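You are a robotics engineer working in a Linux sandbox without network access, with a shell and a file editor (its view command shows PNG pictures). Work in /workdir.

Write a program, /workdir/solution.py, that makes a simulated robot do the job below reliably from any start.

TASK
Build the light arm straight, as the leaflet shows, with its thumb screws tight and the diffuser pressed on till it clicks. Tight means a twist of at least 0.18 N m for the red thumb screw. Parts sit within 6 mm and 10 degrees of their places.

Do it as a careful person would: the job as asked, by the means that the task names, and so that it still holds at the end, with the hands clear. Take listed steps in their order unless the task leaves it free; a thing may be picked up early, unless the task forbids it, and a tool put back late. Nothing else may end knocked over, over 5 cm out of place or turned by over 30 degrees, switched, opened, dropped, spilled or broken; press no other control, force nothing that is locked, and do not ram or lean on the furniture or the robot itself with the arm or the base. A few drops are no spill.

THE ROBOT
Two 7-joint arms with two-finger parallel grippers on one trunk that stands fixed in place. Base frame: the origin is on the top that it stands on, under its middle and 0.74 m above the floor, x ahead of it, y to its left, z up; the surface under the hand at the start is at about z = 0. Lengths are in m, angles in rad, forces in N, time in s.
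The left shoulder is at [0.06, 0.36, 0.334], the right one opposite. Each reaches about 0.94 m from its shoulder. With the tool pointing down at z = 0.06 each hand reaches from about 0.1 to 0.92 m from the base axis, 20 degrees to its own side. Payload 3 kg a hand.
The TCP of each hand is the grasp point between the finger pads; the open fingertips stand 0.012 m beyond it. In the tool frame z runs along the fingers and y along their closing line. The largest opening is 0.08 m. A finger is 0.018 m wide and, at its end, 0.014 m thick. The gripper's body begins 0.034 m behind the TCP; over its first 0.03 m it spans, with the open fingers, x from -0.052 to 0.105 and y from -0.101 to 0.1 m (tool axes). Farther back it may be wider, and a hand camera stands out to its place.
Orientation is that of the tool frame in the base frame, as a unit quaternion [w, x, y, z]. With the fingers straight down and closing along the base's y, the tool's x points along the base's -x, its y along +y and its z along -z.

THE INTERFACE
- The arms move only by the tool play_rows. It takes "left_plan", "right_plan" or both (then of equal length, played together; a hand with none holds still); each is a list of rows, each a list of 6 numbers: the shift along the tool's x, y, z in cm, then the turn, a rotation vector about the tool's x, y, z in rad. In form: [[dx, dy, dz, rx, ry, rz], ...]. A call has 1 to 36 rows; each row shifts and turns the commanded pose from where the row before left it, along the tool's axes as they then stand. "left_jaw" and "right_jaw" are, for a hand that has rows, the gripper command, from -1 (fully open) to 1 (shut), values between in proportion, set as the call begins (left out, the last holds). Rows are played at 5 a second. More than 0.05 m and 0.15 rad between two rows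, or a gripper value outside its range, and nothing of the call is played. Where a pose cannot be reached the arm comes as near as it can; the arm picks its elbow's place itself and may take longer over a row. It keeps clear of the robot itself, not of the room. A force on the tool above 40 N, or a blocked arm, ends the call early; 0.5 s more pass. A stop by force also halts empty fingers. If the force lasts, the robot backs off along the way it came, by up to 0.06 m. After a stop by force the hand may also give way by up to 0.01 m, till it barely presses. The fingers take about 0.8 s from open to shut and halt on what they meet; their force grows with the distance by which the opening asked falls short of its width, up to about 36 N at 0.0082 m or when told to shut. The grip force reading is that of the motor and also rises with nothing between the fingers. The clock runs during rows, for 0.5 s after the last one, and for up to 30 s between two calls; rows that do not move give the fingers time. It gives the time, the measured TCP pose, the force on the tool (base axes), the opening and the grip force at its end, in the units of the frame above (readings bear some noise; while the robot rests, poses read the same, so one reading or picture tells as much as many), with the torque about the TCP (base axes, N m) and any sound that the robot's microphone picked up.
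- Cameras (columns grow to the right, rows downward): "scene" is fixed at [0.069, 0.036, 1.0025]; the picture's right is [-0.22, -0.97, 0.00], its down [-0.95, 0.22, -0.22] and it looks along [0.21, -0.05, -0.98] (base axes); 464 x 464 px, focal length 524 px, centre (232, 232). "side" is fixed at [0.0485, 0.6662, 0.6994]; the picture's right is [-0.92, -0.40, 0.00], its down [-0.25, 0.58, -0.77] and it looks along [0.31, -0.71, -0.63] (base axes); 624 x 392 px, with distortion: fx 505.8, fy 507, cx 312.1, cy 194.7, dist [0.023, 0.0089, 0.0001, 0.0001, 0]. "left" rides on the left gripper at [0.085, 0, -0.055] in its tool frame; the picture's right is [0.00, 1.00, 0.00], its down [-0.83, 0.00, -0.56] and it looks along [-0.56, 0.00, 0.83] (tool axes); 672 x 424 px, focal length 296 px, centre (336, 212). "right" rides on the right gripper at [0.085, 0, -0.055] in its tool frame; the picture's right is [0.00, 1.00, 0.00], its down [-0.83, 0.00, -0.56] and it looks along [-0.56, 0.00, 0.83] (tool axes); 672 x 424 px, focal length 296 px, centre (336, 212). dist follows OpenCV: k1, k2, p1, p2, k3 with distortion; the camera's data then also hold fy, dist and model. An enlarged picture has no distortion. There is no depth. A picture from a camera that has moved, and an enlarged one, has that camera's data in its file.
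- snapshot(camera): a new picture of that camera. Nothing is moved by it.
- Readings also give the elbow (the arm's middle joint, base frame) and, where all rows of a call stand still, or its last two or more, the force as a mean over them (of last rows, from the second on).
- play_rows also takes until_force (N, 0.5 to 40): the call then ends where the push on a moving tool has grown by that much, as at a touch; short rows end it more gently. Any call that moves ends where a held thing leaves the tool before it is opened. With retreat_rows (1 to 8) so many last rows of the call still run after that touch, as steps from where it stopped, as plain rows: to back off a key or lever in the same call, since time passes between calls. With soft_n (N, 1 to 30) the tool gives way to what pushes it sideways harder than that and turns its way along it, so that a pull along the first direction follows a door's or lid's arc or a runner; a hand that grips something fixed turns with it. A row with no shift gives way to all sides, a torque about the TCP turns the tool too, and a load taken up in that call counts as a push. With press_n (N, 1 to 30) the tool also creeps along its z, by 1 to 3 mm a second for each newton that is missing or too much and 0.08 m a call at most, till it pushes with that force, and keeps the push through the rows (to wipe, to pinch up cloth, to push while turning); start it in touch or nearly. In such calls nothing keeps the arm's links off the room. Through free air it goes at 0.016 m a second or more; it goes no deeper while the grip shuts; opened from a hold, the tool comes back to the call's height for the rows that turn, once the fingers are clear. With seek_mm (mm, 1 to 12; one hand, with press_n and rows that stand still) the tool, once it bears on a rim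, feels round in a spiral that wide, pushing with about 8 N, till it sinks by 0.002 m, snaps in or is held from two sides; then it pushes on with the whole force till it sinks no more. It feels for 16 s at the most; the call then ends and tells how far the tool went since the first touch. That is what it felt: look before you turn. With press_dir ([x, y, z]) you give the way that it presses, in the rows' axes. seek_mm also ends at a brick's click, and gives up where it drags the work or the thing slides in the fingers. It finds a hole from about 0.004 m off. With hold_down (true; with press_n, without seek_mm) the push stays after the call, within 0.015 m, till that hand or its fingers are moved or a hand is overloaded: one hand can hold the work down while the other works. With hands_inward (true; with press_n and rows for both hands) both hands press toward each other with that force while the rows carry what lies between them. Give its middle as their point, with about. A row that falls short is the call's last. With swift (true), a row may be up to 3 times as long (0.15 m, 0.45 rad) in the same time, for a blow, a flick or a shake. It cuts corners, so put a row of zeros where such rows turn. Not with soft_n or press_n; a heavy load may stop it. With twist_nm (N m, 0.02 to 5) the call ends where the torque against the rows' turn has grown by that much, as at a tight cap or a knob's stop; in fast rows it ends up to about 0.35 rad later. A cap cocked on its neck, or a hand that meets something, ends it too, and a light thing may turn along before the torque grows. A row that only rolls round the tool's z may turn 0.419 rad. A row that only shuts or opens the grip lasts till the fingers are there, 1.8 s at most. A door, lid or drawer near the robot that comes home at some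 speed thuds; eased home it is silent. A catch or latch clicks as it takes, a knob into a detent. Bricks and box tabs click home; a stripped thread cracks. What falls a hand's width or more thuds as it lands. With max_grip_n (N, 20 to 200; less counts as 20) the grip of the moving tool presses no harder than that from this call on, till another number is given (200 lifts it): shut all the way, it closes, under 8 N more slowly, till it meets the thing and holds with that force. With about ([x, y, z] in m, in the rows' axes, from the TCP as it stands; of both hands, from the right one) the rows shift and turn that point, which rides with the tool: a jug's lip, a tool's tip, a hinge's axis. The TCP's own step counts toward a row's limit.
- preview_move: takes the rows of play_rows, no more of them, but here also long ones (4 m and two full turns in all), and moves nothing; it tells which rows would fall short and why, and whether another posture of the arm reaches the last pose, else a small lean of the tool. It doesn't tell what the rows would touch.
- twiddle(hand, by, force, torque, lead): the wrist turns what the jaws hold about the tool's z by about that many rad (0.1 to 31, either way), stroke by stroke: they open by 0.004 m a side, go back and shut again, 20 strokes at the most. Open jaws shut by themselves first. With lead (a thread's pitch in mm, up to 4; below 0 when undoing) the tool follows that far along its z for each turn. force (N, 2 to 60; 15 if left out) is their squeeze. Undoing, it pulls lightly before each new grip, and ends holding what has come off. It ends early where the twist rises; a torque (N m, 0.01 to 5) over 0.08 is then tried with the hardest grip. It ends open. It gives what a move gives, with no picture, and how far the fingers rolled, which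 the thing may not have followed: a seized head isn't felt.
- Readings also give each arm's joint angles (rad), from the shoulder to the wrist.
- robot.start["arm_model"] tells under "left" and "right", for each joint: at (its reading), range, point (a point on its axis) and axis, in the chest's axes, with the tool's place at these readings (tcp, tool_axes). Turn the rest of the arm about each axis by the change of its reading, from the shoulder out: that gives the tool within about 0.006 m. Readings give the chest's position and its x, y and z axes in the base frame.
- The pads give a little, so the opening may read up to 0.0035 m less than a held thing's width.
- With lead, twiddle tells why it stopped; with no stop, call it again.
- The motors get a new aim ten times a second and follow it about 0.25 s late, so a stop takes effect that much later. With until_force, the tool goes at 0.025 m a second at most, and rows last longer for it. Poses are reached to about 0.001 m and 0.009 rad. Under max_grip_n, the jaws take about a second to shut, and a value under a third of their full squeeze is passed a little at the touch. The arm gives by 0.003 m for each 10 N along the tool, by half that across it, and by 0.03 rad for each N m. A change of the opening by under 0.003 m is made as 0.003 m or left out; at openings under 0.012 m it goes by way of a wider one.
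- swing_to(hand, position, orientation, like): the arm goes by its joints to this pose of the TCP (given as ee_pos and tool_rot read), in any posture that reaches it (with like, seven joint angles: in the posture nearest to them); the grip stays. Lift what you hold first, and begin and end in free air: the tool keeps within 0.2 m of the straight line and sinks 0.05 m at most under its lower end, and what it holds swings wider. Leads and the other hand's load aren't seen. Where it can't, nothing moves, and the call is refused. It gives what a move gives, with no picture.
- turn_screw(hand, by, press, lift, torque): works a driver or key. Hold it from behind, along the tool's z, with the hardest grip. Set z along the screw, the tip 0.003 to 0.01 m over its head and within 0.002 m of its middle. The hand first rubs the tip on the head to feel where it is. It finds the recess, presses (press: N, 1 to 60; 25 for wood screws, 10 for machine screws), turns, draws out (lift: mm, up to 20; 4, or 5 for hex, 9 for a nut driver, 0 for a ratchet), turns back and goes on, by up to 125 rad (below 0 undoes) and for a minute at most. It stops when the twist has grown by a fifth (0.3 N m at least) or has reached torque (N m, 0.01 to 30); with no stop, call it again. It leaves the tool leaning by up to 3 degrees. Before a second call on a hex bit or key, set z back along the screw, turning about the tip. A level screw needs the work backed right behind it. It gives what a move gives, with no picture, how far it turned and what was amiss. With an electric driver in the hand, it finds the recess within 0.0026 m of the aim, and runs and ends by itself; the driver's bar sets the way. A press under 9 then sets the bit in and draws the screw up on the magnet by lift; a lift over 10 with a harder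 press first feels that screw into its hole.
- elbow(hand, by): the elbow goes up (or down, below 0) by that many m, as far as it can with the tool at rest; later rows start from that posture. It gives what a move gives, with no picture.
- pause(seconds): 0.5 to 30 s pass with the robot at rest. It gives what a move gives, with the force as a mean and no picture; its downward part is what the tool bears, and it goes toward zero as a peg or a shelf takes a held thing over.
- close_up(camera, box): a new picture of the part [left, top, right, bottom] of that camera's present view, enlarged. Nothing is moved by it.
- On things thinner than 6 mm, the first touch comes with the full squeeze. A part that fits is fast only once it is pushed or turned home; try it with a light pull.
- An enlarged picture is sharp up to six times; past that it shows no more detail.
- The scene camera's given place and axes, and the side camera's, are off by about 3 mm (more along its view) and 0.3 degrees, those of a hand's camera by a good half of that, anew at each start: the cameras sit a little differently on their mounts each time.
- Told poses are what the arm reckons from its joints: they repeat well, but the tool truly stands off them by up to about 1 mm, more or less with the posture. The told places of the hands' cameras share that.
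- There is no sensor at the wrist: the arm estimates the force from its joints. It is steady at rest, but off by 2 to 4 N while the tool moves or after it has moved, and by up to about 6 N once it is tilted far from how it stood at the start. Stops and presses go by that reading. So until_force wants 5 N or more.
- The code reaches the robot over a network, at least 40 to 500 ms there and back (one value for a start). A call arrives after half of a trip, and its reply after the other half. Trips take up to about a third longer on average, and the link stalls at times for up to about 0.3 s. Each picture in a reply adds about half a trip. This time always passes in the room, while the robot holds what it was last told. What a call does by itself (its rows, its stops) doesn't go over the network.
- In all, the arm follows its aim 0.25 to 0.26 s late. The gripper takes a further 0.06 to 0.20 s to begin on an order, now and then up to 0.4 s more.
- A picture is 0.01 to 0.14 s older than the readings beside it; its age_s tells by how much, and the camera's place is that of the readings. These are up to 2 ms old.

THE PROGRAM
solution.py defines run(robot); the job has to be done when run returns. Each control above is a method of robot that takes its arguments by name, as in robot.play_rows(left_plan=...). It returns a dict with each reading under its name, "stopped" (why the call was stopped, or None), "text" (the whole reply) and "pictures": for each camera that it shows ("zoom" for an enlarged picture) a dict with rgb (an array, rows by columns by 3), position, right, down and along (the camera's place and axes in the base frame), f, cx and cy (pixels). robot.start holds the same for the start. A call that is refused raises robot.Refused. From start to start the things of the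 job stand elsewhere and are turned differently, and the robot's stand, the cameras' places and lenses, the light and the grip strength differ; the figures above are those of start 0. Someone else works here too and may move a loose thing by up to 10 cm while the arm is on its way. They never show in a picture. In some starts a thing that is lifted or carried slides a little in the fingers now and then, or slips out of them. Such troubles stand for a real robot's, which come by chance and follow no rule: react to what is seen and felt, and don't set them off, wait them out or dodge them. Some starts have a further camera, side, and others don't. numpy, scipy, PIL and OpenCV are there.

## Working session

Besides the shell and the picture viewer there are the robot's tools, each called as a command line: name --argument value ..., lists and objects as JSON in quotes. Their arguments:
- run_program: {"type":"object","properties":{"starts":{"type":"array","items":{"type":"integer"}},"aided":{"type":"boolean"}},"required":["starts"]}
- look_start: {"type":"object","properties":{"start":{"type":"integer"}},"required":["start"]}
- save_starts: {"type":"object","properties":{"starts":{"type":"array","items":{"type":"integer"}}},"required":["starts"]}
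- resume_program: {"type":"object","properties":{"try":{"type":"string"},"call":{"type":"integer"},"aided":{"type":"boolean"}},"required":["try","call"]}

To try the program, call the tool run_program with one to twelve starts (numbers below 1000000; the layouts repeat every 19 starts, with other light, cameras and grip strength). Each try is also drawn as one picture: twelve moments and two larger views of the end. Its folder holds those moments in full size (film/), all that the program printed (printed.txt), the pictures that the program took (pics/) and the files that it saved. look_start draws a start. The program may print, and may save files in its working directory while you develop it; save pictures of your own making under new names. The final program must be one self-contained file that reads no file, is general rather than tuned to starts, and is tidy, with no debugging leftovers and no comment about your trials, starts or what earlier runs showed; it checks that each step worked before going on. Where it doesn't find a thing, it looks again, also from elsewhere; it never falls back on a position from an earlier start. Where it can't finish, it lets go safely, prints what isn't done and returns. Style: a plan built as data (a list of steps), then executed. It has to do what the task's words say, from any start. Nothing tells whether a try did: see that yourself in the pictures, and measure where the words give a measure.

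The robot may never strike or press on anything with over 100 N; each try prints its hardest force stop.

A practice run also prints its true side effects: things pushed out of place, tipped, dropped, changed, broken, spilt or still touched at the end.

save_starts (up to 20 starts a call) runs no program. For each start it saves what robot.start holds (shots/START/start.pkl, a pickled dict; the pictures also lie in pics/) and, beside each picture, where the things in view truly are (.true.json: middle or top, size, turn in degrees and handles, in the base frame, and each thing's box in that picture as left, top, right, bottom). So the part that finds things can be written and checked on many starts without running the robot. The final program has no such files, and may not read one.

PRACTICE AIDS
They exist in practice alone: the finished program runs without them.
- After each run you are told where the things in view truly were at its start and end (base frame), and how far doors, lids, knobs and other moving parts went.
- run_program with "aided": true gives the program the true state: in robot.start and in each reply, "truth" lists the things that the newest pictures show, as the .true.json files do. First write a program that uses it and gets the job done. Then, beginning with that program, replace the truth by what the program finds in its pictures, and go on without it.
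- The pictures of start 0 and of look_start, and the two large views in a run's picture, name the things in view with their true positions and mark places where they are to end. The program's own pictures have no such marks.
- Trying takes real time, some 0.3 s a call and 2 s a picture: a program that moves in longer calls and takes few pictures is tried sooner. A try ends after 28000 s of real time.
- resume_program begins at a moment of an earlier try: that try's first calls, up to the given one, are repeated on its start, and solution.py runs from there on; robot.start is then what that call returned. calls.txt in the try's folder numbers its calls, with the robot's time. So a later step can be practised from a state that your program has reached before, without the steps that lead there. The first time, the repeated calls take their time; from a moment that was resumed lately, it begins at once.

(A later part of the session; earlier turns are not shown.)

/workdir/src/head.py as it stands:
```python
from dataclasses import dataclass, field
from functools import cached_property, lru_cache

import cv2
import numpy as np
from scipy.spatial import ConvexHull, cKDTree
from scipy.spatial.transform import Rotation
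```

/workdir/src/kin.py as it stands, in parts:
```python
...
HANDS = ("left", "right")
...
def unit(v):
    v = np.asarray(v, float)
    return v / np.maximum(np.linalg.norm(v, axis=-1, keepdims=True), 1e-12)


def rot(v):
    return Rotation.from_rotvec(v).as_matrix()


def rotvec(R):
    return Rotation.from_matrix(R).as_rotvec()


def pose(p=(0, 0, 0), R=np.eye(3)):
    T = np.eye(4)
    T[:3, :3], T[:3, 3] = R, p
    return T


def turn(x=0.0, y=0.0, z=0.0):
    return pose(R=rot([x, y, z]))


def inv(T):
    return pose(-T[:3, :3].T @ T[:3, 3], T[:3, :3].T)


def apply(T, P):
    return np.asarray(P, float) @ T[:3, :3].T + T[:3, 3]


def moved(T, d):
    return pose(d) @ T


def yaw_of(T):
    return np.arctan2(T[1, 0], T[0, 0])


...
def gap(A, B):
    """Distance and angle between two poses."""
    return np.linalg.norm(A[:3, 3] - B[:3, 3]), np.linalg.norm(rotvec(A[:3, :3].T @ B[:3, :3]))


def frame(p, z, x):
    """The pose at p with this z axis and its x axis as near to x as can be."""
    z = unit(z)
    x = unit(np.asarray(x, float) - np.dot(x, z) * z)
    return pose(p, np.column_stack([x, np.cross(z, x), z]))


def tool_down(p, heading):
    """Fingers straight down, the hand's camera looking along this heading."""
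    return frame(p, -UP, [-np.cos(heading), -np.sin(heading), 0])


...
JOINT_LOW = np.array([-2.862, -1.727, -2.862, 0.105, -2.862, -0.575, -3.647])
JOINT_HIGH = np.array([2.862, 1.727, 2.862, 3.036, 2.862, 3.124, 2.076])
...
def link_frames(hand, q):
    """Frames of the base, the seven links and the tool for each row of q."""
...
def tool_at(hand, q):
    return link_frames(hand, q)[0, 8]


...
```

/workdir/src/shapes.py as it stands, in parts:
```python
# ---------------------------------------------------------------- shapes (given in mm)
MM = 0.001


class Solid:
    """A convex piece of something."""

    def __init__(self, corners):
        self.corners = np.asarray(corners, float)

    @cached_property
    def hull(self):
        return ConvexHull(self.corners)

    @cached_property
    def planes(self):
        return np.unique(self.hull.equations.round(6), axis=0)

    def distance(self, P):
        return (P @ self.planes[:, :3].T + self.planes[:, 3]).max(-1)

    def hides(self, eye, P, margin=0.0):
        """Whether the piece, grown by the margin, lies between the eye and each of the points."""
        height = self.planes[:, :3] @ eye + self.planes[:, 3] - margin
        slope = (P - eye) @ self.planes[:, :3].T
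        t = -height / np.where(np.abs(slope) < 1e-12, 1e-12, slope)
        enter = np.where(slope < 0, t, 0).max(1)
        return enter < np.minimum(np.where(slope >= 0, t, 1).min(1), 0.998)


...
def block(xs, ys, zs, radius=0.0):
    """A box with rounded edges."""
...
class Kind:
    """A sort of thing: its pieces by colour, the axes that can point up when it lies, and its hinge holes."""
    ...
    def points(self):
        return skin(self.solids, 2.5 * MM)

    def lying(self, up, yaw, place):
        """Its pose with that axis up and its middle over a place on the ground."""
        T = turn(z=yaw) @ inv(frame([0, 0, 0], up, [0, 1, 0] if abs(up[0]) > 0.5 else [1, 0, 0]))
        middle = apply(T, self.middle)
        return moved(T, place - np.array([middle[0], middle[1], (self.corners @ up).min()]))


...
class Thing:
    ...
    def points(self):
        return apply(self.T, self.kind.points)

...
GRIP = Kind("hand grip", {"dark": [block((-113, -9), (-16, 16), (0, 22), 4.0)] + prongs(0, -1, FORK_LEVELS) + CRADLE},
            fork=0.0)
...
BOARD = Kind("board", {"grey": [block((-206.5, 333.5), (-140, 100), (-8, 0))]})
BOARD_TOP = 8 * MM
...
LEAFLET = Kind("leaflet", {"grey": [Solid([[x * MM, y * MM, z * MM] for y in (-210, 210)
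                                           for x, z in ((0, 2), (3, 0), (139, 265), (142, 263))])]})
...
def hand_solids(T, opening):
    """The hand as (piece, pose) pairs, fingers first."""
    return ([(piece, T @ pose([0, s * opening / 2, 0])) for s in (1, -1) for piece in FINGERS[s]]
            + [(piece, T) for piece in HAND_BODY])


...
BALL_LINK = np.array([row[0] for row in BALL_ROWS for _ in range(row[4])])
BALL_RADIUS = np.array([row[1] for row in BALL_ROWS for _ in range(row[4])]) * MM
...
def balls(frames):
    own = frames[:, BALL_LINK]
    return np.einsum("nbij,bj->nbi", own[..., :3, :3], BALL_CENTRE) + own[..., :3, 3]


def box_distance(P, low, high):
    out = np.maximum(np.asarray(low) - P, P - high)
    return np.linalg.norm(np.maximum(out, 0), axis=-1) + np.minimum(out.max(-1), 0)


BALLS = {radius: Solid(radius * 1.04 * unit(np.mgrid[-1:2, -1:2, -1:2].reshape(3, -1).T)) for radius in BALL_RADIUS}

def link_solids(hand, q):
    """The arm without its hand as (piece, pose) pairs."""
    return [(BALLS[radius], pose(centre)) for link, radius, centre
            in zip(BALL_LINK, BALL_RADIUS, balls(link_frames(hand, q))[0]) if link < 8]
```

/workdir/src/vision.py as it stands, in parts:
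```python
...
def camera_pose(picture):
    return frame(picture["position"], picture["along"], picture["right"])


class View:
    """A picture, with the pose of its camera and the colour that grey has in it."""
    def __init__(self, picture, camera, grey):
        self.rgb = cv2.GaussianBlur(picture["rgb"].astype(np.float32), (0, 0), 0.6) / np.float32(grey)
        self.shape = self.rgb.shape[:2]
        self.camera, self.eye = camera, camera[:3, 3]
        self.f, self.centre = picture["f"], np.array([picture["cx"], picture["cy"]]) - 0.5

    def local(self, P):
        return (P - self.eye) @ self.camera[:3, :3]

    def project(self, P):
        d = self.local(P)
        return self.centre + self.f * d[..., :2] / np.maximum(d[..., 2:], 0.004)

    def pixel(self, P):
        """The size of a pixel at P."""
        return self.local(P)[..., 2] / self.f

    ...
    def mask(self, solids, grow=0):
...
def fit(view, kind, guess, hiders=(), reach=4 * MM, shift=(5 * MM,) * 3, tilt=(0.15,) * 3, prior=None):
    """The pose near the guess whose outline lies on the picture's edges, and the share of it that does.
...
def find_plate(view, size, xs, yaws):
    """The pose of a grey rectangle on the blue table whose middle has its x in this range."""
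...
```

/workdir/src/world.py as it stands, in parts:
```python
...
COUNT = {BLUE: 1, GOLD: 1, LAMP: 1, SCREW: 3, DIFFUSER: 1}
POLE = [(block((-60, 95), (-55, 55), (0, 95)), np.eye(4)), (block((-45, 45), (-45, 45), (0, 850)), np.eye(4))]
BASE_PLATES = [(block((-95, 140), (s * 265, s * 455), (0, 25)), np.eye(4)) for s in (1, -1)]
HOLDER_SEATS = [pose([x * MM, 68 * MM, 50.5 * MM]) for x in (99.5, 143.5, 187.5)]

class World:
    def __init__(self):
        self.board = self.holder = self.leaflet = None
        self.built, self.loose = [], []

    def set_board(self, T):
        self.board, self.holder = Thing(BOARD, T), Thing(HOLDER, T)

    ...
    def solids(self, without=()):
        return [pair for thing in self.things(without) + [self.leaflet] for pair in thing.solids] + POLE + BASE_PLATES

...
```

View /workdir/tmp/a.png

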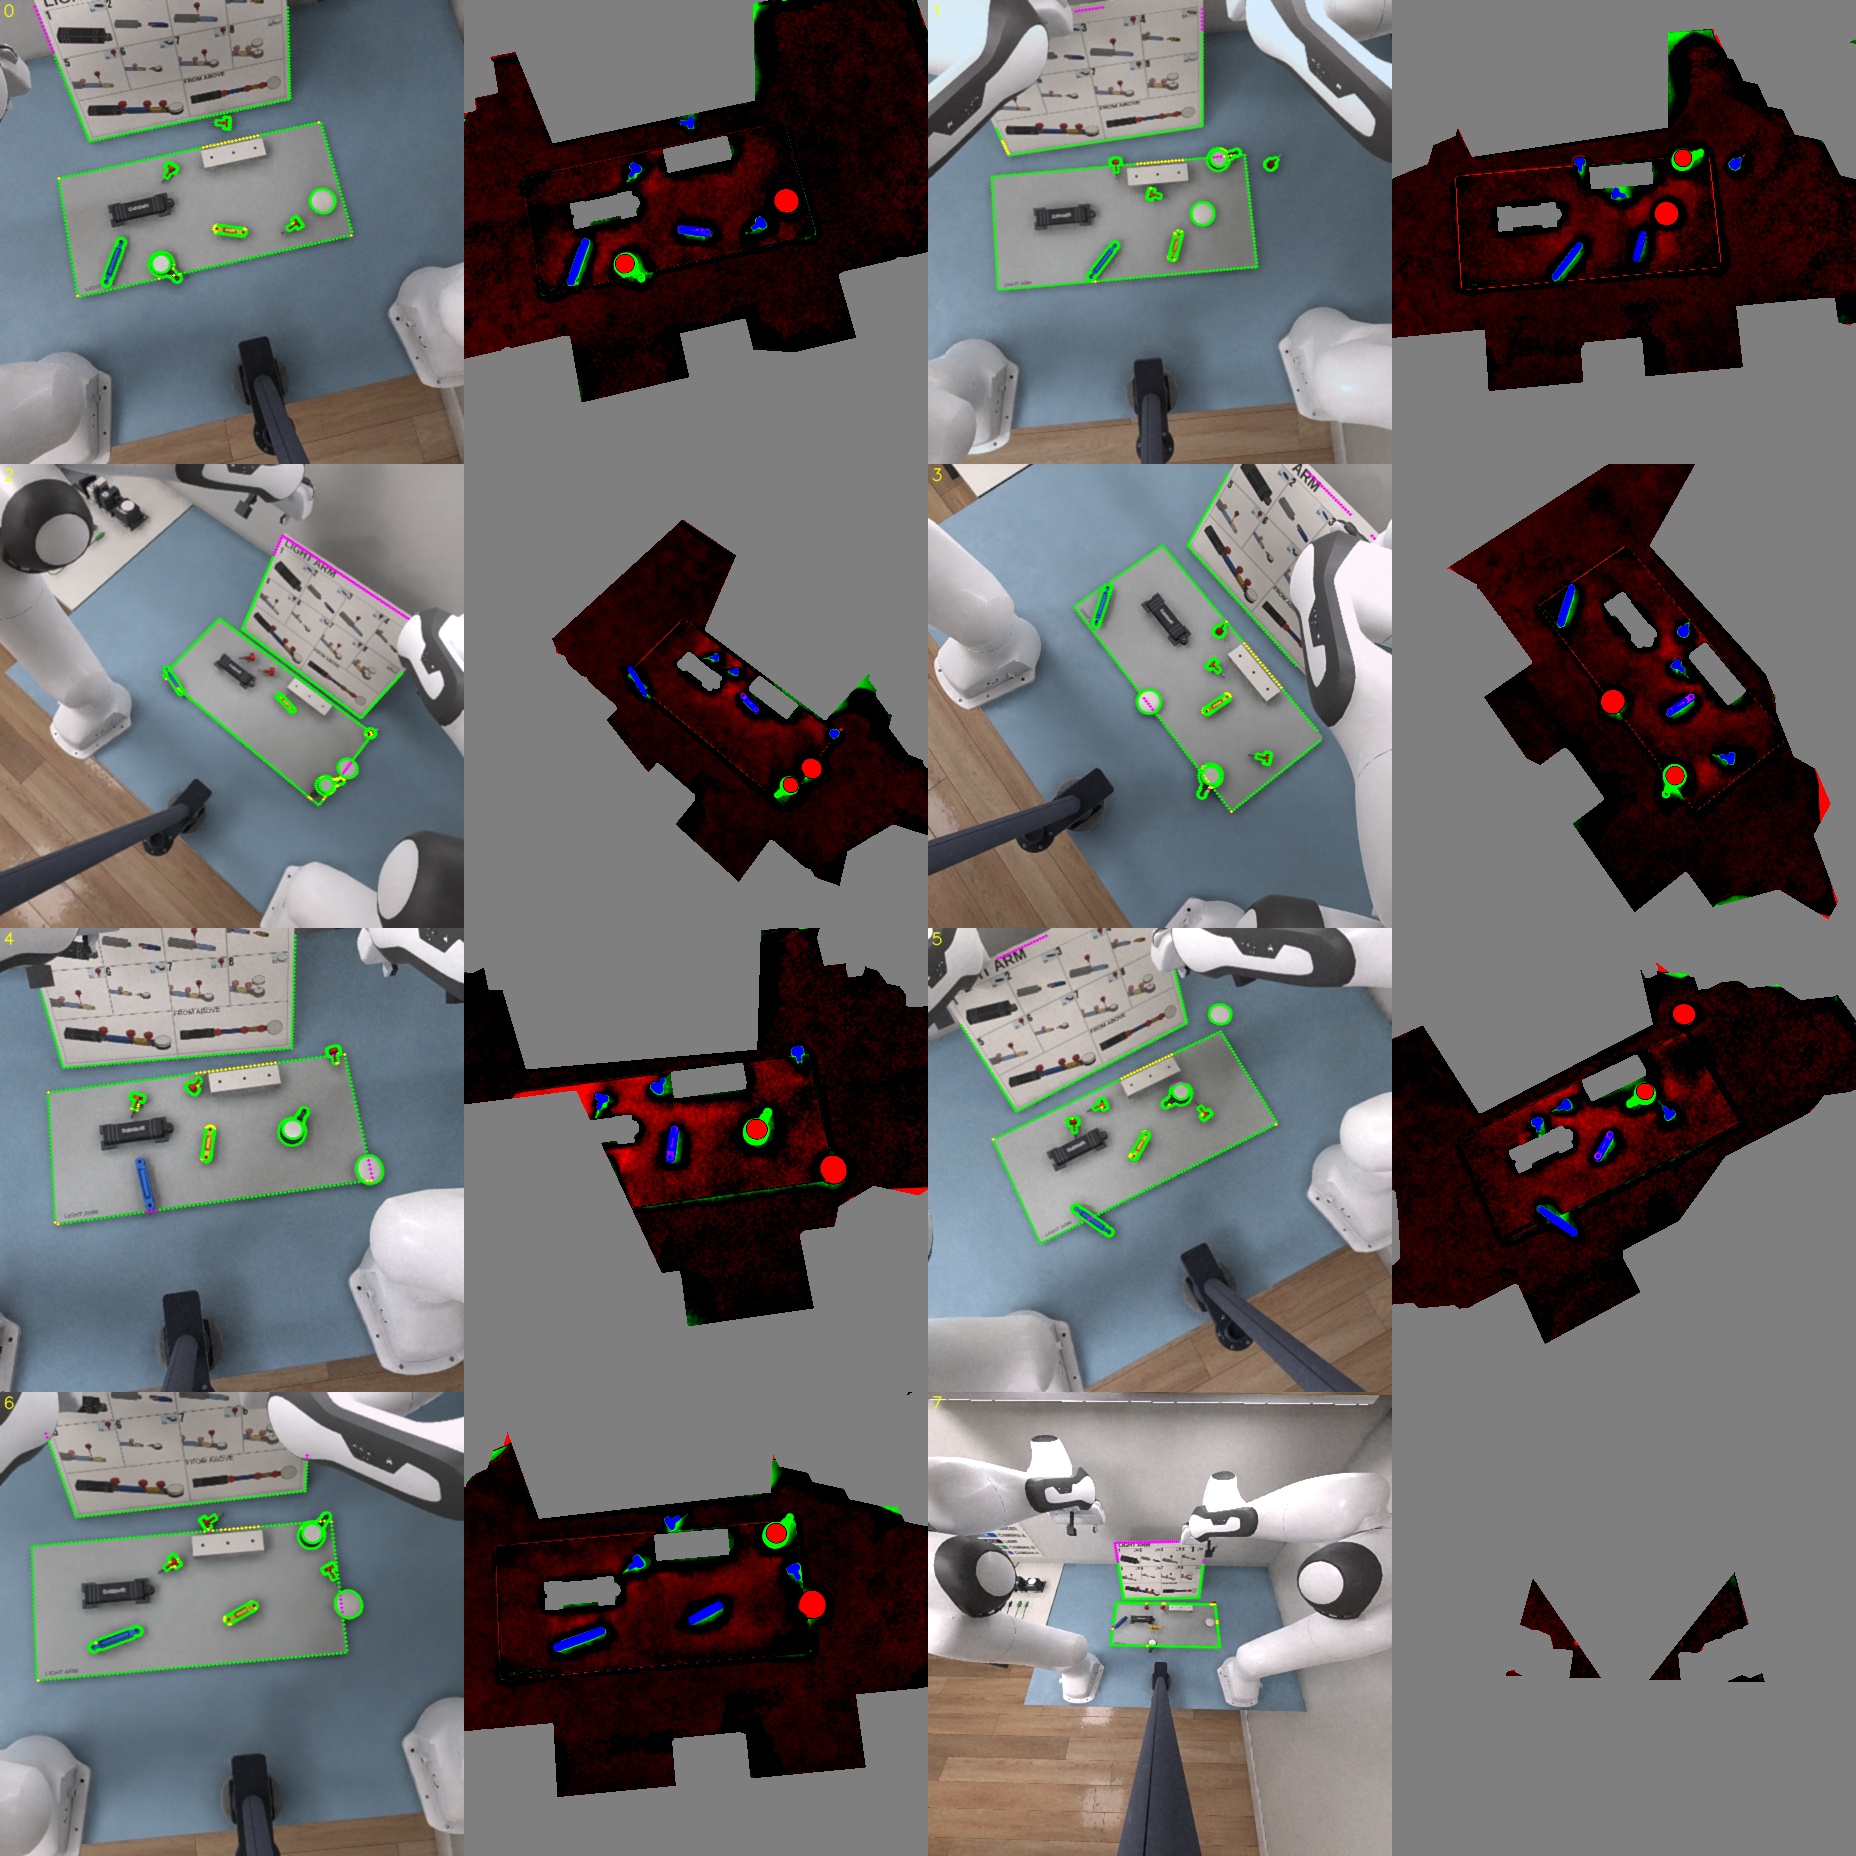

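```bash
cd /workdir; python3 - <<'EOF'
s=open('src/world.py').read()
s=s.replace('''POLE = [(block((-60, 95), (-55, 55), (0, 95)), np.eye(4)), (block((-45, 45), (-45, 45), (0, 850)), np.eye(4))]
BASE_PLATES = [(block((-95, 140), (s * 265, s * 455), (0, 25)), np.eye(4)) for s in (1, -1)]
''','''MOUNTS = Kind("robot's mounts", {None: [block((-60, 95), (-55, 55), (0, 95))]
                                 + [block((-95, 140), (s * 265, s * 455), (0, 25)) for s in (1, -1)]})
''')
s=s.replace('''        self.built, self.loose = [], []
''','''        self.mounts = Thing(MOUNTS, np.eye(4))
        self.built, self.loose = [], []
        self.last_scores = []
''')
s=s.replace("[self.leaflet] for pair in thing.solids] + POLE + BASE_PLATES","[self.leaflet, self.mounts] for pair in thing.solids]")
open('src/world.py','w').write(s)
EOF
cat > src/arms.py <<'EOF'


# ---------------------------------------------------------------- moving
OTHER = {"left": "right", "right": "left"}
PARKED = {"left": tool_down([0.42, 0.39, 0.33], 0), "right": tool_down([0.42, -0.38, 0.33], 0)}
CLUTTER_TOP = 0.06
LEAFLET_TOP = 0.27


class Trouble(Exception):
    """Something did not go as planned."""


def discomfort(Q):
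    """What speaks against each posture: joints near their ends, the elbow and wrist far off the arm's plane."""
    slack = np.minimum(Q - JOINT_LOW, JOINT_HIGH - Q)
    return (0.08 / slack).sum(-1) + Q[..., 2] ** 2 * 0.6 + Q[..., 4] ** 2 * 0.25 + Q[..., 0] ** 2 * 0.2


class Arms:
    """Moves the arms clear of the room and of each other, and keeps track of them and of what they hold."""

    def __init__(self, robot, world):
        self.robot, self.world = robot, world
        self.reading = dict(robot.start)
        self.aim = {hand: self.tool(hand) for hand in HANDS}
        self.held, self.hold = dict.fromkeys(HANDS), dict.fromkeys(HANDS)
        self.refused = {hand: [] for hand in HANDS}
        self.dice = np.random.default_rng(0)

    def tool(self, hand):
        w, x, y, z = self.reading[hand + "_tool_rot"]
        return pose(self.reading[hand + "_ee_pos"], Rotation.from_quat([x, y, z, w]).as_matrix())

    def joints(self, hand):
        return np.array(self.reading[hand + "_joint angles"])

    def opening(self, hand):
        return self.reading[hand + "_gripper_width"]

    def solids(self):
        return [pair for hand in HANDS
                for pair in hand_solids(self.tool(hand), self.opening(hand)) + link_solids(hand, self.joints(hand))]

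    def call(self, control, **arguments):
        reply = getattr(self.robot, control)(**arguments)
        self.reading.update(reply)
        for hand in HANDS:
            if self.held[hand]:
                self.held[hand].T = self.tool(hand) @ self.hold[hand]
        return reply

    def take(self, hand, thing):
        """Notes that the hand holds this thing where it now is, or nothing."""
        self.held[hand] = thing
        self.hold[hand] = inv(self.tool(hand)) @ thing.T if thing else None

    def clearance(self, hand, Q, other, with_hand=True):
        """For each posture, the least distance to the room, to the arm itself and to the other arm."""
        frames = link_frames(hand, Q)
        centres = balls(frames)
        chosen = (BALL_LINK >= 3) & (with_hand | (BALL_LINK < 8))
        C, R = centres[:, chosen], BALL_RADIUS[chosen]
        if with_hand and self.held[hand]:
            load = apply(self.hold[hand], self.held[hand].kind.extremes)
            load = np.einsum("nij,bj->nbi", frames[:, 8, :3, :3], load) + frames[:, None, 8, :3, 3]
            C, R = np.concatenate([C, load], 1), np.concatenate([R, np.zeros(load.shape[1])])
        gaps = [box_distance(C, (-0.25, -0.08, 0), (0.03, 0.08, 1.4)), box_distance(C, (-0.06, -0.06, 0), (0.1, 0.06, 0.1)),
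                box_distance(C, (-1, 0.66, 0), (2, 2, 1.0))]
        if self.world.leaflet:
            far, right = self.world.room
            gaps += [C[..., 2] - CLUTTER_TOP + 0.012, self.world.leaflet.distance(C), far - C[..., 0], C[..., 1] - right,
                     box_distance(C, (far - 0.25, -2, 0.73), (2, 2, 2))]
        else:
            gaps += [box_distance(C, (0.42, -1, 0), (2, 1, LEAFLET_TOP)), C[..., 2] - CLUTTER_TOP, C[..., 1] + 0.54,
                     box_distance(C, (0.44, -2, 0.73), (2, 2, 2))]
        least = (np.min(gaps, axis=0) - R).min(1)
        theirs = balls(link_frames(OTHER[hand], other))[0]
        apart = np.linalg.norm(C[:, :, None] - theirs, axis=-1) - R[:, None] - BALL_RADIUS
        outer, inner = BALL_LINK >= 6, BALL_LINK <= 2
        own = (np.linalg.norm(centres[:, outer, None] - centres[:, None, inner], axis=-1)
               - BALL_RADIUS[outer, None] - BALL_RADIUS[inner] - 0.02)
        return np.min([least, apart.min((1, 2)), own.min((1, 2))], axis=0)

    def postures(self, hand, poses, other=None, roll=0.15):
        """Good postures for a hover pose and for close poses that the tool goes on to, and their cost; or None."""
        other = self.joints(OTHER[hand]) if other is None else other
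        slack = np.array([0.12] * 6 + [roll])
        options = [Q[((Q > JOINT_LOW + slack) & (Q < JOINT_HIGH - slack)).all(1)] for Q in (postures(hand, T) for T in poses)]
        if not all(len(Q) for Q in options):
            return None
        chains = [options[-1]]
        for Q in options[-2::-1]:
            chains.insert(0, Q[cKDTree(Q).query(chains[0])[1]])
        chains = np.stack(chains, 1)
        cost = discomfort(chains).mean(1)
        good = np.abs(np.diff(chains, axis=1)).max((1, 2), initial=0) < 0.9
        for q in self.refused[hand]:
            good &= np.abs(chains - q).max(2).min(1) > 0.2
        order = cost + 0.1 * np.linalg.norm(chains[:, 0] - self.joints(hand), axis=1)
        for _ in range(12):
            if not good.any():
                break
            best = np.where(good, order, np.inf).argmin()
            chain = chains[best]
            if (self.clearance(hand, chain[:1], other)[0] > 0.006
                    and self.clearance(hand, chain, other, with_hand=False).min() > 0.012):
                return chain, cost[best]
            good &= np.abs(chains[:, -1] - chain[-1]).max(1) > 0.25
        return None

    def passable(self, hand, a, b, ends):
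        """Whether a swing from posture a to b stays clear. Near the ends of the whole way it may come as close as they do."""
        Q = np.linspace(a, b, int(np.abs(b - a).max() / 0.04) + 3)
        P = link_frames(hand, Q)[:, 8, :3, 3]
        along = unit(P[-1] - P[0])
        astray = np.linalg.norm(P - P[0] - np.clip((P - P[0]) @ along, 0, np.linalg.norm(P[-1] - P[0]))[:, None] * along, axis=1)
        if astray.max() > 0.15 or P[:, 2].min() < min(P[0, 2], P[-1, 2]) - 0.035:
            return False
        needed = np.min([np.minimum(0.025, room - 0.003 + 0.04 * np.linalg.norm(Q - q, axis=1)) for q, room in ends], axis=0)
        other = self.joints(OTHER[hand])
        return all((self.clearance(hand, Q[k::4], other) > needed[k::4]).all() for k in (2, 0, 1, 3)[:len(Q)] if k < len(Q))

    def path(self, hand, goal):
        """Postures through which the arm can swing to the goal, or None."""
        start = self.joints(hand)
        ends = [(q, self.clearance(hand, q[None], self.joints(OTHER[hand]))[0]) for q in (start, goal)]
        if self.passable(hand, start, goal, ends):
            return [goal]
        branches = [[[start]], [[goal]]]
        for attempt in range(400):
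            via = start + (goal - start) * self.dice.uniform(0.1, 0.9) + self.dice.normal(0, 0.06 + 0.003 * attempt, 7)
            via = np.clip(via, JOINT_LOW + 0.15, JOINT_HIGH - 0.15)
            if self.clearance(hand, via[None], self.joints(OTHER[hand]))[0] < 0.025:
                continue
            links = []
            for ways in branches:
                nearest = sorted(ways, key=lambda way: np.linalg.norm(way[-1] - via) + len(way))[:3]
                links.append(next((way for way in nearest if self.passable(hand, way[-1], via, ends)), None))
                if links[-1]:
                    ways.append(links[-1] + [via])
            if all(links):
                return links[0][1:] + [via] + links[1][::-1]
        return None

    def swing(self, hand, q, T):
        """Takes the arm through free air to posture q, which has the tool at T. False if there is no way."""
        way = self.path(hand, q)
        for via in way or ():
            target = T if via is way[-1] else tool_at(hand, via)
            x, y, z, w = Rotation.from_matrix(target[:3, :3]).as_quat().tolist()
            try:
                reply = self.call("swing_to", hand=hand, position=target[:3, 3].tolist(), orientation=[w, x, y, z],
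                                  like=via.tolist())
            except self.robot.Refused:
                self.refused[hand].append(via)
                return self.swing(hand, q, T) if via is not way[-1] else False
            self.aim[hand] = self.tool(hand) if reply["stopped"] else target
            if reply["stopped"]:
                raise Trouble(f"the {hand} arm was stopped: {reply['stopped']}")
        return way is not None

    def go(self, hand, poses, roll=0.15):
        """Takes the tool to the first pose, in a posture from which it can go on to the others. False if it can't."""
        for _ in range(3):
            found = self.postures(hand, poses, roll=roll)
            if found is None:
                return False
            if self.swing(hand, found[0][0], poses[0]):
                rows = [row for a, b in zip(poses, poses[1:]) for row in rows_between(a, b, 0.03)]
                if not rows or "every row is in reach" in self.robot.preview_move(**{hand + "_plan": rows})["text"]:
                    return True
            self.refused[hand].append(found[0][-1])
        return False

    def line(self, hand, T, step=0.025, **options):
        """Moves the tool straight to T. True if something stopped it on the way."""
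        reply = self.call("play_rows", **{hand + "_plan": rows_between(self.aim[hand], T, step)}, **options)
        short = bool(reply["stopped"]) or gap(self.tool(hand), T)[0] > 0.008
        self.aim[hand] = self.tool(hand) if short else T
        return short

    def shift(self, hand, by, step=0.025, **options):
        return self.line(hand, moved(self.aim[hand], by), step, **options)

    def settle(self, hand, T, within=0.25 * MM):
        """Corrects the aim till the tool reads T."""
        for _ in range(3):
            distance, angle = gap(self.tool(hand), T)
            if distance < within and angle < 12 * within:
                return
            if self.line(hand, T @ inv(self.tool(hand)) @ self.aim[hand]):
                raise Trouble(f"the {hand} hand met something")

    def jaws(self, hand, opening, **options):
        command = float(np.clip(1 - opening / 0.04, -1, 1))
        return self.call("play_rows", **{hand + "_plan": [[0.0] * 6], hand + "_jaw": command}, **options)

    def park(self, hand):
        if gap(self.tool(hand), PARKED[hand])[0] > 0.01 and not self.go(hand, [PARKED[hand]]):
            raise Trouble(f"the {hand} arm finds no way to its parking place")


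def rows_between(A, B, step):
    distance, angle = gap(A, B)
    count = int(np.clip(np.ceil(max(distance / step, angle / 0.1)), 1, 36))
    swivel = rotvec(A[:3, :3].T @ B[:3, :3]) / count
    stride = A[:3, :3].T @ (B[:3, 3] - A[:3, 3]) / count
    return [[*(100 * rot(-k * swivel) @ stride).tolist(), *swivel.tolist()] for k in range(count)]
EOF
python3 - <<'EOF'
s=open('/workdir/src/shapes.py').read()
s=s.replace('''    def lying(self, up, yaw, place):''','''    @cached_property
    def extremes(self):
        return self.corners[np.unique((self.corners @ COMPASS.T).argmax(0))]

    def lying(self, up, yaw, place):''')
s=s.replace("MM = 0.001\n","MM = 0.001\nCOMPASS = unit(np.mgrid[-1:2, -1:2, -1:2].reshape(3, -1).T)\n")
s=s.replace("radius * 1.04 * unit(np.mgrid[-1:2, -1:2, -1:2].reshape(3, -1).T)","radius * 1.1 * COMPASS")
open('/workdir/src/shapes.py','w').write(s)
EOF
cat > src/eyes.py <<'EOF'


class Eyes:
    """Takes views with the cameras, allowing for how each one really sits on its mount."""

    def __init__(self, robot, arms, world):
        self.robot, self.arms, self.world = robot, arms, world
        self.lens, self.told, self.grey = {}, {}, {}
        self.error = {camera: np.eye(4) for camera in ("scene",) + HANDS}
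        for camera in self.error:
            picture = self.lens[camera] = robot.snapshot(camera=camera)["pictures"][camera]
            self.told[camera] = inv(self.carrier(camera)) @ camera_pose(picture)
            self.grey[camera] = np.full(3, np.median(picture["rgb"]))

    def carrier(self, camera):
        return np.eye(4) if camera == "scene" else self.arms.tool(camera)

    def expected(self, camera, carrier=None):
        """The geometry of the camera's whole view as it now stands, or as it would with its hand at that pose."""
        carrier = self.carrier(camera) if carrier is None else carrier
        return View(self.lens[camera], carrier @ self.error[camera] @ self.told[camera], self.grey[camera])

    def view(self, camera, points=None, border=0.0):
        """A new picture, enlarged to show these points with a border round them."""
        whole = self.expected(camera)
        size = np.array(whole.shape[::-1])
        low, span = np.zeros(2), size
        if points is not None:
            uv = whole.project(points)
            extent = np.ptp(uv, axis=0) + 2 * border / abs(whole.pixel(points.mean(0)))
            span = size * np.clip((extent / size).max(), 1 / 6, 1)
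            low = np.clip((uv.min(0) + uv.max(0) - span) / 2, 0, size - span)
        box = np.round([*low, *(low + span)]).astype(int).tolist()
        picture = self.robot.close_up(camera=camera, box=box)["pictures"]["zoom"]
        view = View(picture, whole.camera, self.grey[camera])
        if self.world.leaflet:
            bare = view.mask(self.world.board.solids) & ~view.mask(self.world.solids() + self.arms.solids(), 5)
            if bare.mean() > 0.15:
                self.grey[camera] = np.median(picture["rgb"][bare], axis=0)
        return View(picture, whole.camera, self.grey[camera])
EOF
python3 - <<'EOF'
s=open('/workdir/src/vision.py').read()
s=s.replace('''        self.rgb = cv2.GaussianBlur(picture["rgb"].astype(np.float32), (0, 0), 0.6) / np.float32(grey)
        self.shape = self.rgb.shape[:2]
''','''        self.picture, self.grey, self.shape = picture, grey, picture["rgb"].shape[:2]
''')
s=s.replace('''    def local(self, P):''','''    @cached_property
    def rgb(self):
        return cv2.GaussianBlur(self.picture["rgb"].astype(np.float32), (0, 0), 0.6) / np.float32(self.grey)

    def local(self, P):''')
open('/workdir/src/vision.py','w').write(s)
EOF
cat > src/debug.py <<'EOF'


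# ================================================================ development add-on (not part of the final program)
import pickle as _pk, time as _time, sys as _sys
np.set_printoptions(precision=4, suppress=True, linewidth=170)
_LOG = open("log.txt", "w")
_N = dict(view=0, call=0)
def log(*a):
    print(*a, file=_LOG, flush=True)
def desc(T):
    return '%s yaw %.2f up %s' % (np.round(T[:3, 3] * 1000, 2), np.degrees(yaw_of(T)), np.round(T[2, :3], 3))
_call = Arms.call
def _logged_call(self, control, **k):
    t0 = _time.time()
    try:
        r = _call(self, control, **k)
    except self.robot.Refused as e:
        log('   REFUSED', control, {a: np.round(b, 3) if a in ('position', 'like') else b for a, b in k.items() if 'plan' not in a}, str(e)[:200]); raise
    h = k.get('hand') or ('left' if 'left_plan' in k else 'right')
    opt = {a: (len(b) if 'plan' in a else b) for a, b in k.items() if a not in ('position', 'orientation', 'like', 'hand')}
    log('  %6.1f %s %s %s -> %s F%s w %.4f gf %.0f' % (r['time_s'], control, h, opt, np.round(np.array(r[h + '_ee_pos']) * 1000, 1), r[h + '_contact_force'], r[h + '_gripper_width'], r[h + '_gripper_force']),
        ('q%s' % np.round(r[h + '_joint angles'], 2)) if control == 'swing_to' else '', '(%.1fs)' % (_time.time() - t0))
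    known = ('hardest press', 'stops so far', 'time_s', 'left_', 'right_', 'chest', 'left joints', 'right joints')
    for l in r['text'].split('\n'):
        if l and not l.startswith(known): log('         >>', l[:260])
    if r['stopped']: log('         stopped:', r['stopped'])
    return r
Arms.call = _logged_call
_view = Eyes.view
def _logged_view(self, camera, points=None, border=0.0):
    v = _view(self, camera, points, border)
    _N['view'] += 1; v.number = _N['view']
    w = self.world
    pic = dict(v.picture); pic['rgb'] = cv2.imencode('.png', pic['rgb'])[1]
    _pk.dump(dict(picture=pic, camera=v.camera, grey=v.grey, name=camera, error=self.error[camera],
                  reading={k: x for k, x in self.arms.reading.items() if k not in ('pictures', 'arm_model')},
                  board=w.board and w.board.T, leaflet=w.leaflet and w.leaflet.T,
                  built=[(t.kind.name, t.T) for t in w.built], loose=[(t.kind.name, t.T) for t in w.loose]), open('v%03d.pkl' % v.number, 'wb'))
    log('  view %d %s f %.0f' % (v.number, camera, v.f))
    return v
Eyes.view = _logged_view
EOF
cat > src/e8.py <<'EOF'


def run(robot):
    w=World(); a=Arms(robot,w)
    for h in HANDS:
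        T=a.tool(h); a.shift(h,[0,0,max(0,0.33-T[2,3])])
    for h in HANDS: a.park(h)
    e=Eyes(robot,a,w)
    area=np.array([[x,y,0] for x in (0.12,0.62) for y in (-0.4,0.4)])
    v=e.view('scene',area)
    B=find_plate(v,(0.24,0.54),(0.2,0.5),np.radians([-4,-2,0,2,4]))
    T=B@turn(z=-np.pi/2)@pose(-BOARD.middle); T[2,3]=BOARD_TOP
    e.grey['scene']=np.median(v.picture['rgb'][v.mask([(BOARD.solids[0],T)])],0); v=View(v.picture,v.camera,e.grey['scene'])
    flat=dict(shift=(0.02,0.02,1e-4),tilt=(1e-3,1e-3,0.1)); rob=a.solids()
    T,qb=fit(v,BOARD,T,rob,8*MM,**flat); w.set_board(T); w.built=[Thing(GRIP,T)]
    L=find_plate(v,(0.06,0.42),(B[0,3]+0.15,B[0,3]+0.3),np.radians(np.arange(-12,13,2)))@pose([-0.03,0,0])
    L,ql=fit(v,LEAFLET,L,rob,10*MM,**flat); w.leaflet=Thing(LEAFLET,L)
    for y in (1,-1): e.view('scene',np.array([[x,yy*y,0] for x in (0.12,0.56) for yy in (-0.04,0.38)]))
    for h in HANDS:
        for o in (0.08,0.03,0):
            a.jaws(h,o,max_grip_n=20); e.view(h,apply(a.tool(h),[[0,s*(o/2+0.012),z] for s in (1,-1) for z in (-0.008,0.012)]),0.008)
        a.jaws(h,0.08)
    g=w.built[0]
    for h in HANDS:
        p=g.T[:3,3]+[0,0.04,0.11]
        for hd in (0,90,180,-90):
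            if a.go(h,[tool_down(p,np.radians(hd))]): e.view(h,g.points,0.015)
            else: log('no',h,hd)
        a.park(h)
    h='right'
    for t in robot.start['truth']:
        if t['name'] in [k.name for k in COUNT] and abs(t['centre'][1])<0.23 and t['centre'][0]<0.43:
            c=np.array(t['centre']); log(t)
            hh='left' if c[1]>0 else 'right'
            if hh!=h: a.park(h); h=hh
            for hd in (0,90,180):
                if a.go(h,[tool_down([c[0],c[1],0.115],np.radians(t['yaw']+hd))]): e.view(h,c[None],max(t['size'])/2+0.008)
                else: log('no',h,hd)
    t=[t for t in robot.start['truth'] if 'diffuser' in t['name']][0]; c=np.array(t['centre'])
    a.park('left'); h='right'
    if a.go(h,[tool_down([c[0],c[1],0.115],0),tool_down([c[0],c[1],c[2]+0.006],0)]):
        a.jaws(h,0.065); a.line(h,tool_down([c[0],c[1],c[2]+0.006],0),until_force=8); a.jaws(h,0,max_grip_n=20); a.shift(h,[0,0,0.1])
        e.view(h,a.tool(h)[None,:3,3],0.035)
        a.go(h,[tool_down([0.33,-0.06,0.27],np.pi/2)])
        cam=frame([0.33,0.16,0.262],[0,-1,0],[1,0,0]); a.go('left',[cam@inv(e.told['left'])])
        e.view('left',np.array([[0.33,-0.06,0.265]]),0.028)
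        a.go(h,[frame([0.33,-0.06,0.27],[0,0.77,-0.64],[0,-1,-1])]); e.view('left',np.array([[0.33,-0.06,0.265]]),0.032)
        a.park('left')
        a.go(h,[tool_down([c[0],c[1],0.115],0)]); a.line(h,tool_down([c[0],c[1],c[2]+0.003],0),until_force=6); a.jaws(h,0.065); a.shift(h,[0,0,0.1])
EOF
cat > mk.sh <<'EOF'
#!/bin/bash
# usage: mk.sh extra-files...
cd /workdir; cat src/head.py src/kin.py src/shapes.py src/vision.py src/world.py src/arms.py src/eyes.py $(for f in "$@"; do echo src/$f.py; done) > solution.py; python3 -c "import ast;ast.parse(open('solution.py').read())" && wc -l solution.py
EOF
chmod +x mk.sh; ./mk.sh debug e8
```

```text
1079 solution.py
```

run_program --starts '[0,1,6,11]' --aided true

```text
start 0: the program ran to its end; ended at 130 s after 70 calls; force stops 0; side effects: none; picture: runs/011_start0/film.png
truly, at the start (base frame, m): long blue arm middle [0.274, 0.22, 0.017], turned -30.0 degrees; short gold arm middle [0.283, -0.009, 0.017], turned 68.0 degrees; video lamp middle [0.238, 0.126, 0.018], turned 36.0 degrees; red thumb screw middle [0.42, 0.087, 0.021], turned 48.0 degrees; red thumb screw middle [0.509, -0.037, 0.013], turned -15.0 degrees; red thumb screw middle [0.263, -0.123, 0.021], turned -157.0 degrees; white diffuser middle [0.301, -0.199, 0.016], turned -71.0 degrees; light arm leaflet middle [0.628, 0.018, 0.133], turned -90.0 degrees; screw holder middle [0.433, -0.05, 0.019], turned -90.0 degrees; hand grip middle [0.365, 0.146, 0.019], turned -90.0 degrees
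truly, at the end (base frame, m): long blue arm middle [0.274, 0.22, 0.017], turned -30.0 degrees; short gold arm middle [0.283, -0.009, 0.017], turned 68.0 degrees; video lamp middle [0.238, 0.126, 0.018], turned 36.0 degrees; red thumb screw middle [0.42, 0.087, 0.021], turned 48.0 degrees; red thumb screw middle [0.509, -0.037, 0.013], turned -15.0 degrees; red thumb screw middle [0.263, -0.123, 0.021], turned -157.0 degrees; white diffuser middle [0.301, -0.199, 0.016], turned -71.0 degrees; light arm board middle [0.345, 0.03, 0.008], turned -90.0 degrees; screw holder middle [0.433, -0.05, 0.019], turned -90.0 degrees; hand grip middle [0.365, 0.146, 0.019], turned -90.0 degrees; light arm leaflet middle [0.628, 0.018, 0.133], turned -90.0 degrees

start 1: the program ran to its end; ended at 164 s after 84 calls; force stops 0; side effects: none; picture: runs/011_start1/film.png
truly, at the start (base frame, m): long blue arm middle [0.265, 0.077, 0.017], turned 138.0 degrees; short gold arm middle [0.283, -0.073, 0.017], turned 160.0 degrees; video lamp middle [0.459, -0.192, 0.018], turned 106.0 degrees; red thumb screw middle [0.455, 0.036, 0.013], turned 83.0 degrees; red thumb screw middle [0.39, -0.049, 0.02], turned -22.0 degrees; red thumb screw middle [0.447, -0.3, 0.009], turned -4.0 degrees; white diffuser middle [0.345, -0.136, 0.016], turned 102.0 degrees; light arm leaflet middle [0.616, 0.059, 0.133], turned -86.0 degrees; hand grip middle [0.365, 0.146, 0.019], turned -90.0 degrees; screw holder middle [0.433, -0.05, 0.019], turned -90.0 degrees; light arm board middle [0.345, 0.03, 0.008], turned -90.0 degrees
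truly, at the end (base frame, m): long blue arm middle [0.265, 0.077, 0.017], turned 138.0 degrees; short gold arm middle [0.283, -0.073, 0.017], turned 160.0 degrees; video lamp middle [0.459, -0.192, 0.018], turned 106.0 degrees; red thumb screw middle [0.455, 0.036, 0.013], turned 83.0 degrees; red thumb screw middle [0.39, -0.049, 0.02], turned -22.0 degrees; red thumb screw middle [0.447, -0.3, 0.009], turned -4.0 degrees; white diffuser middle [0.345, -0.136, 0.016], turned 102.0 degrees; screw holder middle [0.433, -0.05, 0.019], turned -90.0 degrees; light arm board middle [0.345, 0.03, 0.008], turned -90.0 degrees; hand grip middle [0.365, 0.146, 0.019], turned -90.0 degrees; light arm leaflet middle [0.616, 0.059, 0.133], turned -86.0 degrees

start 6: the program ran to its end; ended at 122 s after 71 calls; force stops 0; side effects: none; picture: runs/011_start6/film.png
truly, at the start (base frame, m): long blue arm middle [0.283, 0.209, 0.017], turned 105.0 degrees; short gold arm middle [0.309, -0.013, 0.017], turned -66.0 degrees; video lamp middle [0.447, -0.159, 0.018], turned 136.0 degrees; red thumb screw middle [0.486, 0.022, 0.012], turned -153.0 degrees; red thumb screw middle [0.404, 0.11, 0.017], turned 149.0 degrees; red thumb screw middle [0.358, -0.18, 0.021], turned 108.0 degrees; white diffuser middle [0.308, -0.201, 0.014], turned -107.0 degrees; light arm leaflet middle [0.616, 0.062, 0.133], turned -88.0 degrees; screw holder middle [0.433, 0.0, 0.019], turned -90.0 degrees; hand grip middle [0.365, 0.196, 0.019], turned -90.0 degrees; light arm board middle [0.345, 0.08, 0.008], turned -90.0 degrees
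truly, at the end (base frame, m): long blue arm middle [0.283, 0.209, 0.017], turned 105.0 degrees; short gold arm middle [0.309, -0.013, 0.017], turned -66.0 degrees; video lamp middle [0.447, -0.159, 0.018], turned 136.0 degrees; red thumb screw middle [0.486, 0.022, 0.012], turned -153.0 degrees; red thumb screw middle [0.404, 0.11, 0.017], turned 149.0 degrees; red thumb screw middle [0.358, -0.18, 0.021], turned 108.0 degrees; white diffuser middle [0.308, -0.201, 0.014], turned -107.0 degrees; screw holder middle [0.433, 0.0, 0.019], turned -90.0 degrees; light arm board middle [0.345, 0.08, 0.008], turned -90.0 degrees; light arm leaflet middle [0.616, 0.062, 0.133], turned -88.0 degrees; hand grip middle [0.365, 0.196, 0.019], turned -90.0 degrees

start 11: the program ran to its end; ended at 107 s after 73 calls; force stops 0; side effects: none; picture: runs/011_start11/film.png
truly, at the start (base frame, m): long blue arm middle [0.194, 0.07, 0.017], turned 10.0 degrees; short gold arm middle [0.274, -0.04, 0.017], turned -76.0 degrees; video lamp middle [0.254, -0.27, 0.01], turned 8.0 degrees; red thumb screw middle [0.395, 0.151, 0.017], turned 83.0 degrees; red thumb screw middle [0.459, 0.01, 0.009], turned -8.0 degrees; red thumb screw middle [0.159, -0.192, 0.009], turned -28.0 degrees; white diffuser middle [0.313, -0.184, 0.016], turned -61.0 degrees; light arm leaflet middle [0.571, 0.043, 0.133], turned -87.0 degrees; screw holder middle [0.383, -0.05, 0.019], turned -90.0 degrees; hand grip middle [0.315, 0.146, 0.019], turned -90.0 degrees; light arm board middle [0.295, 0.03, 0.008], turned -90.0 degrees
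truly, at the end (base frame, m): long blue arm middle [0.194, 0.07, 0.017], turned 10.0 degrees; short gold arm middle [0.274, -0.04, 0.017], turned -76.0 degrees; video lamp middle [0.254, -0.27, 0.01], turned 8.0 degrees; red thumb screw middle [0.395, 0.151, 0.017], turned 83.0 degrees; red thumb screw middle [0.459, 0.01, 0.009], turned -8.0 degrees; red thumb screw middle [0.159, -0.192, 0.009], turned -28.0 degrees; white diffuser middle [0.313, -0.184, 0.016], turned -61.0 degrees; hand grip middle [0.315, 0.146, 0.019], turned -90.0 degrees
```

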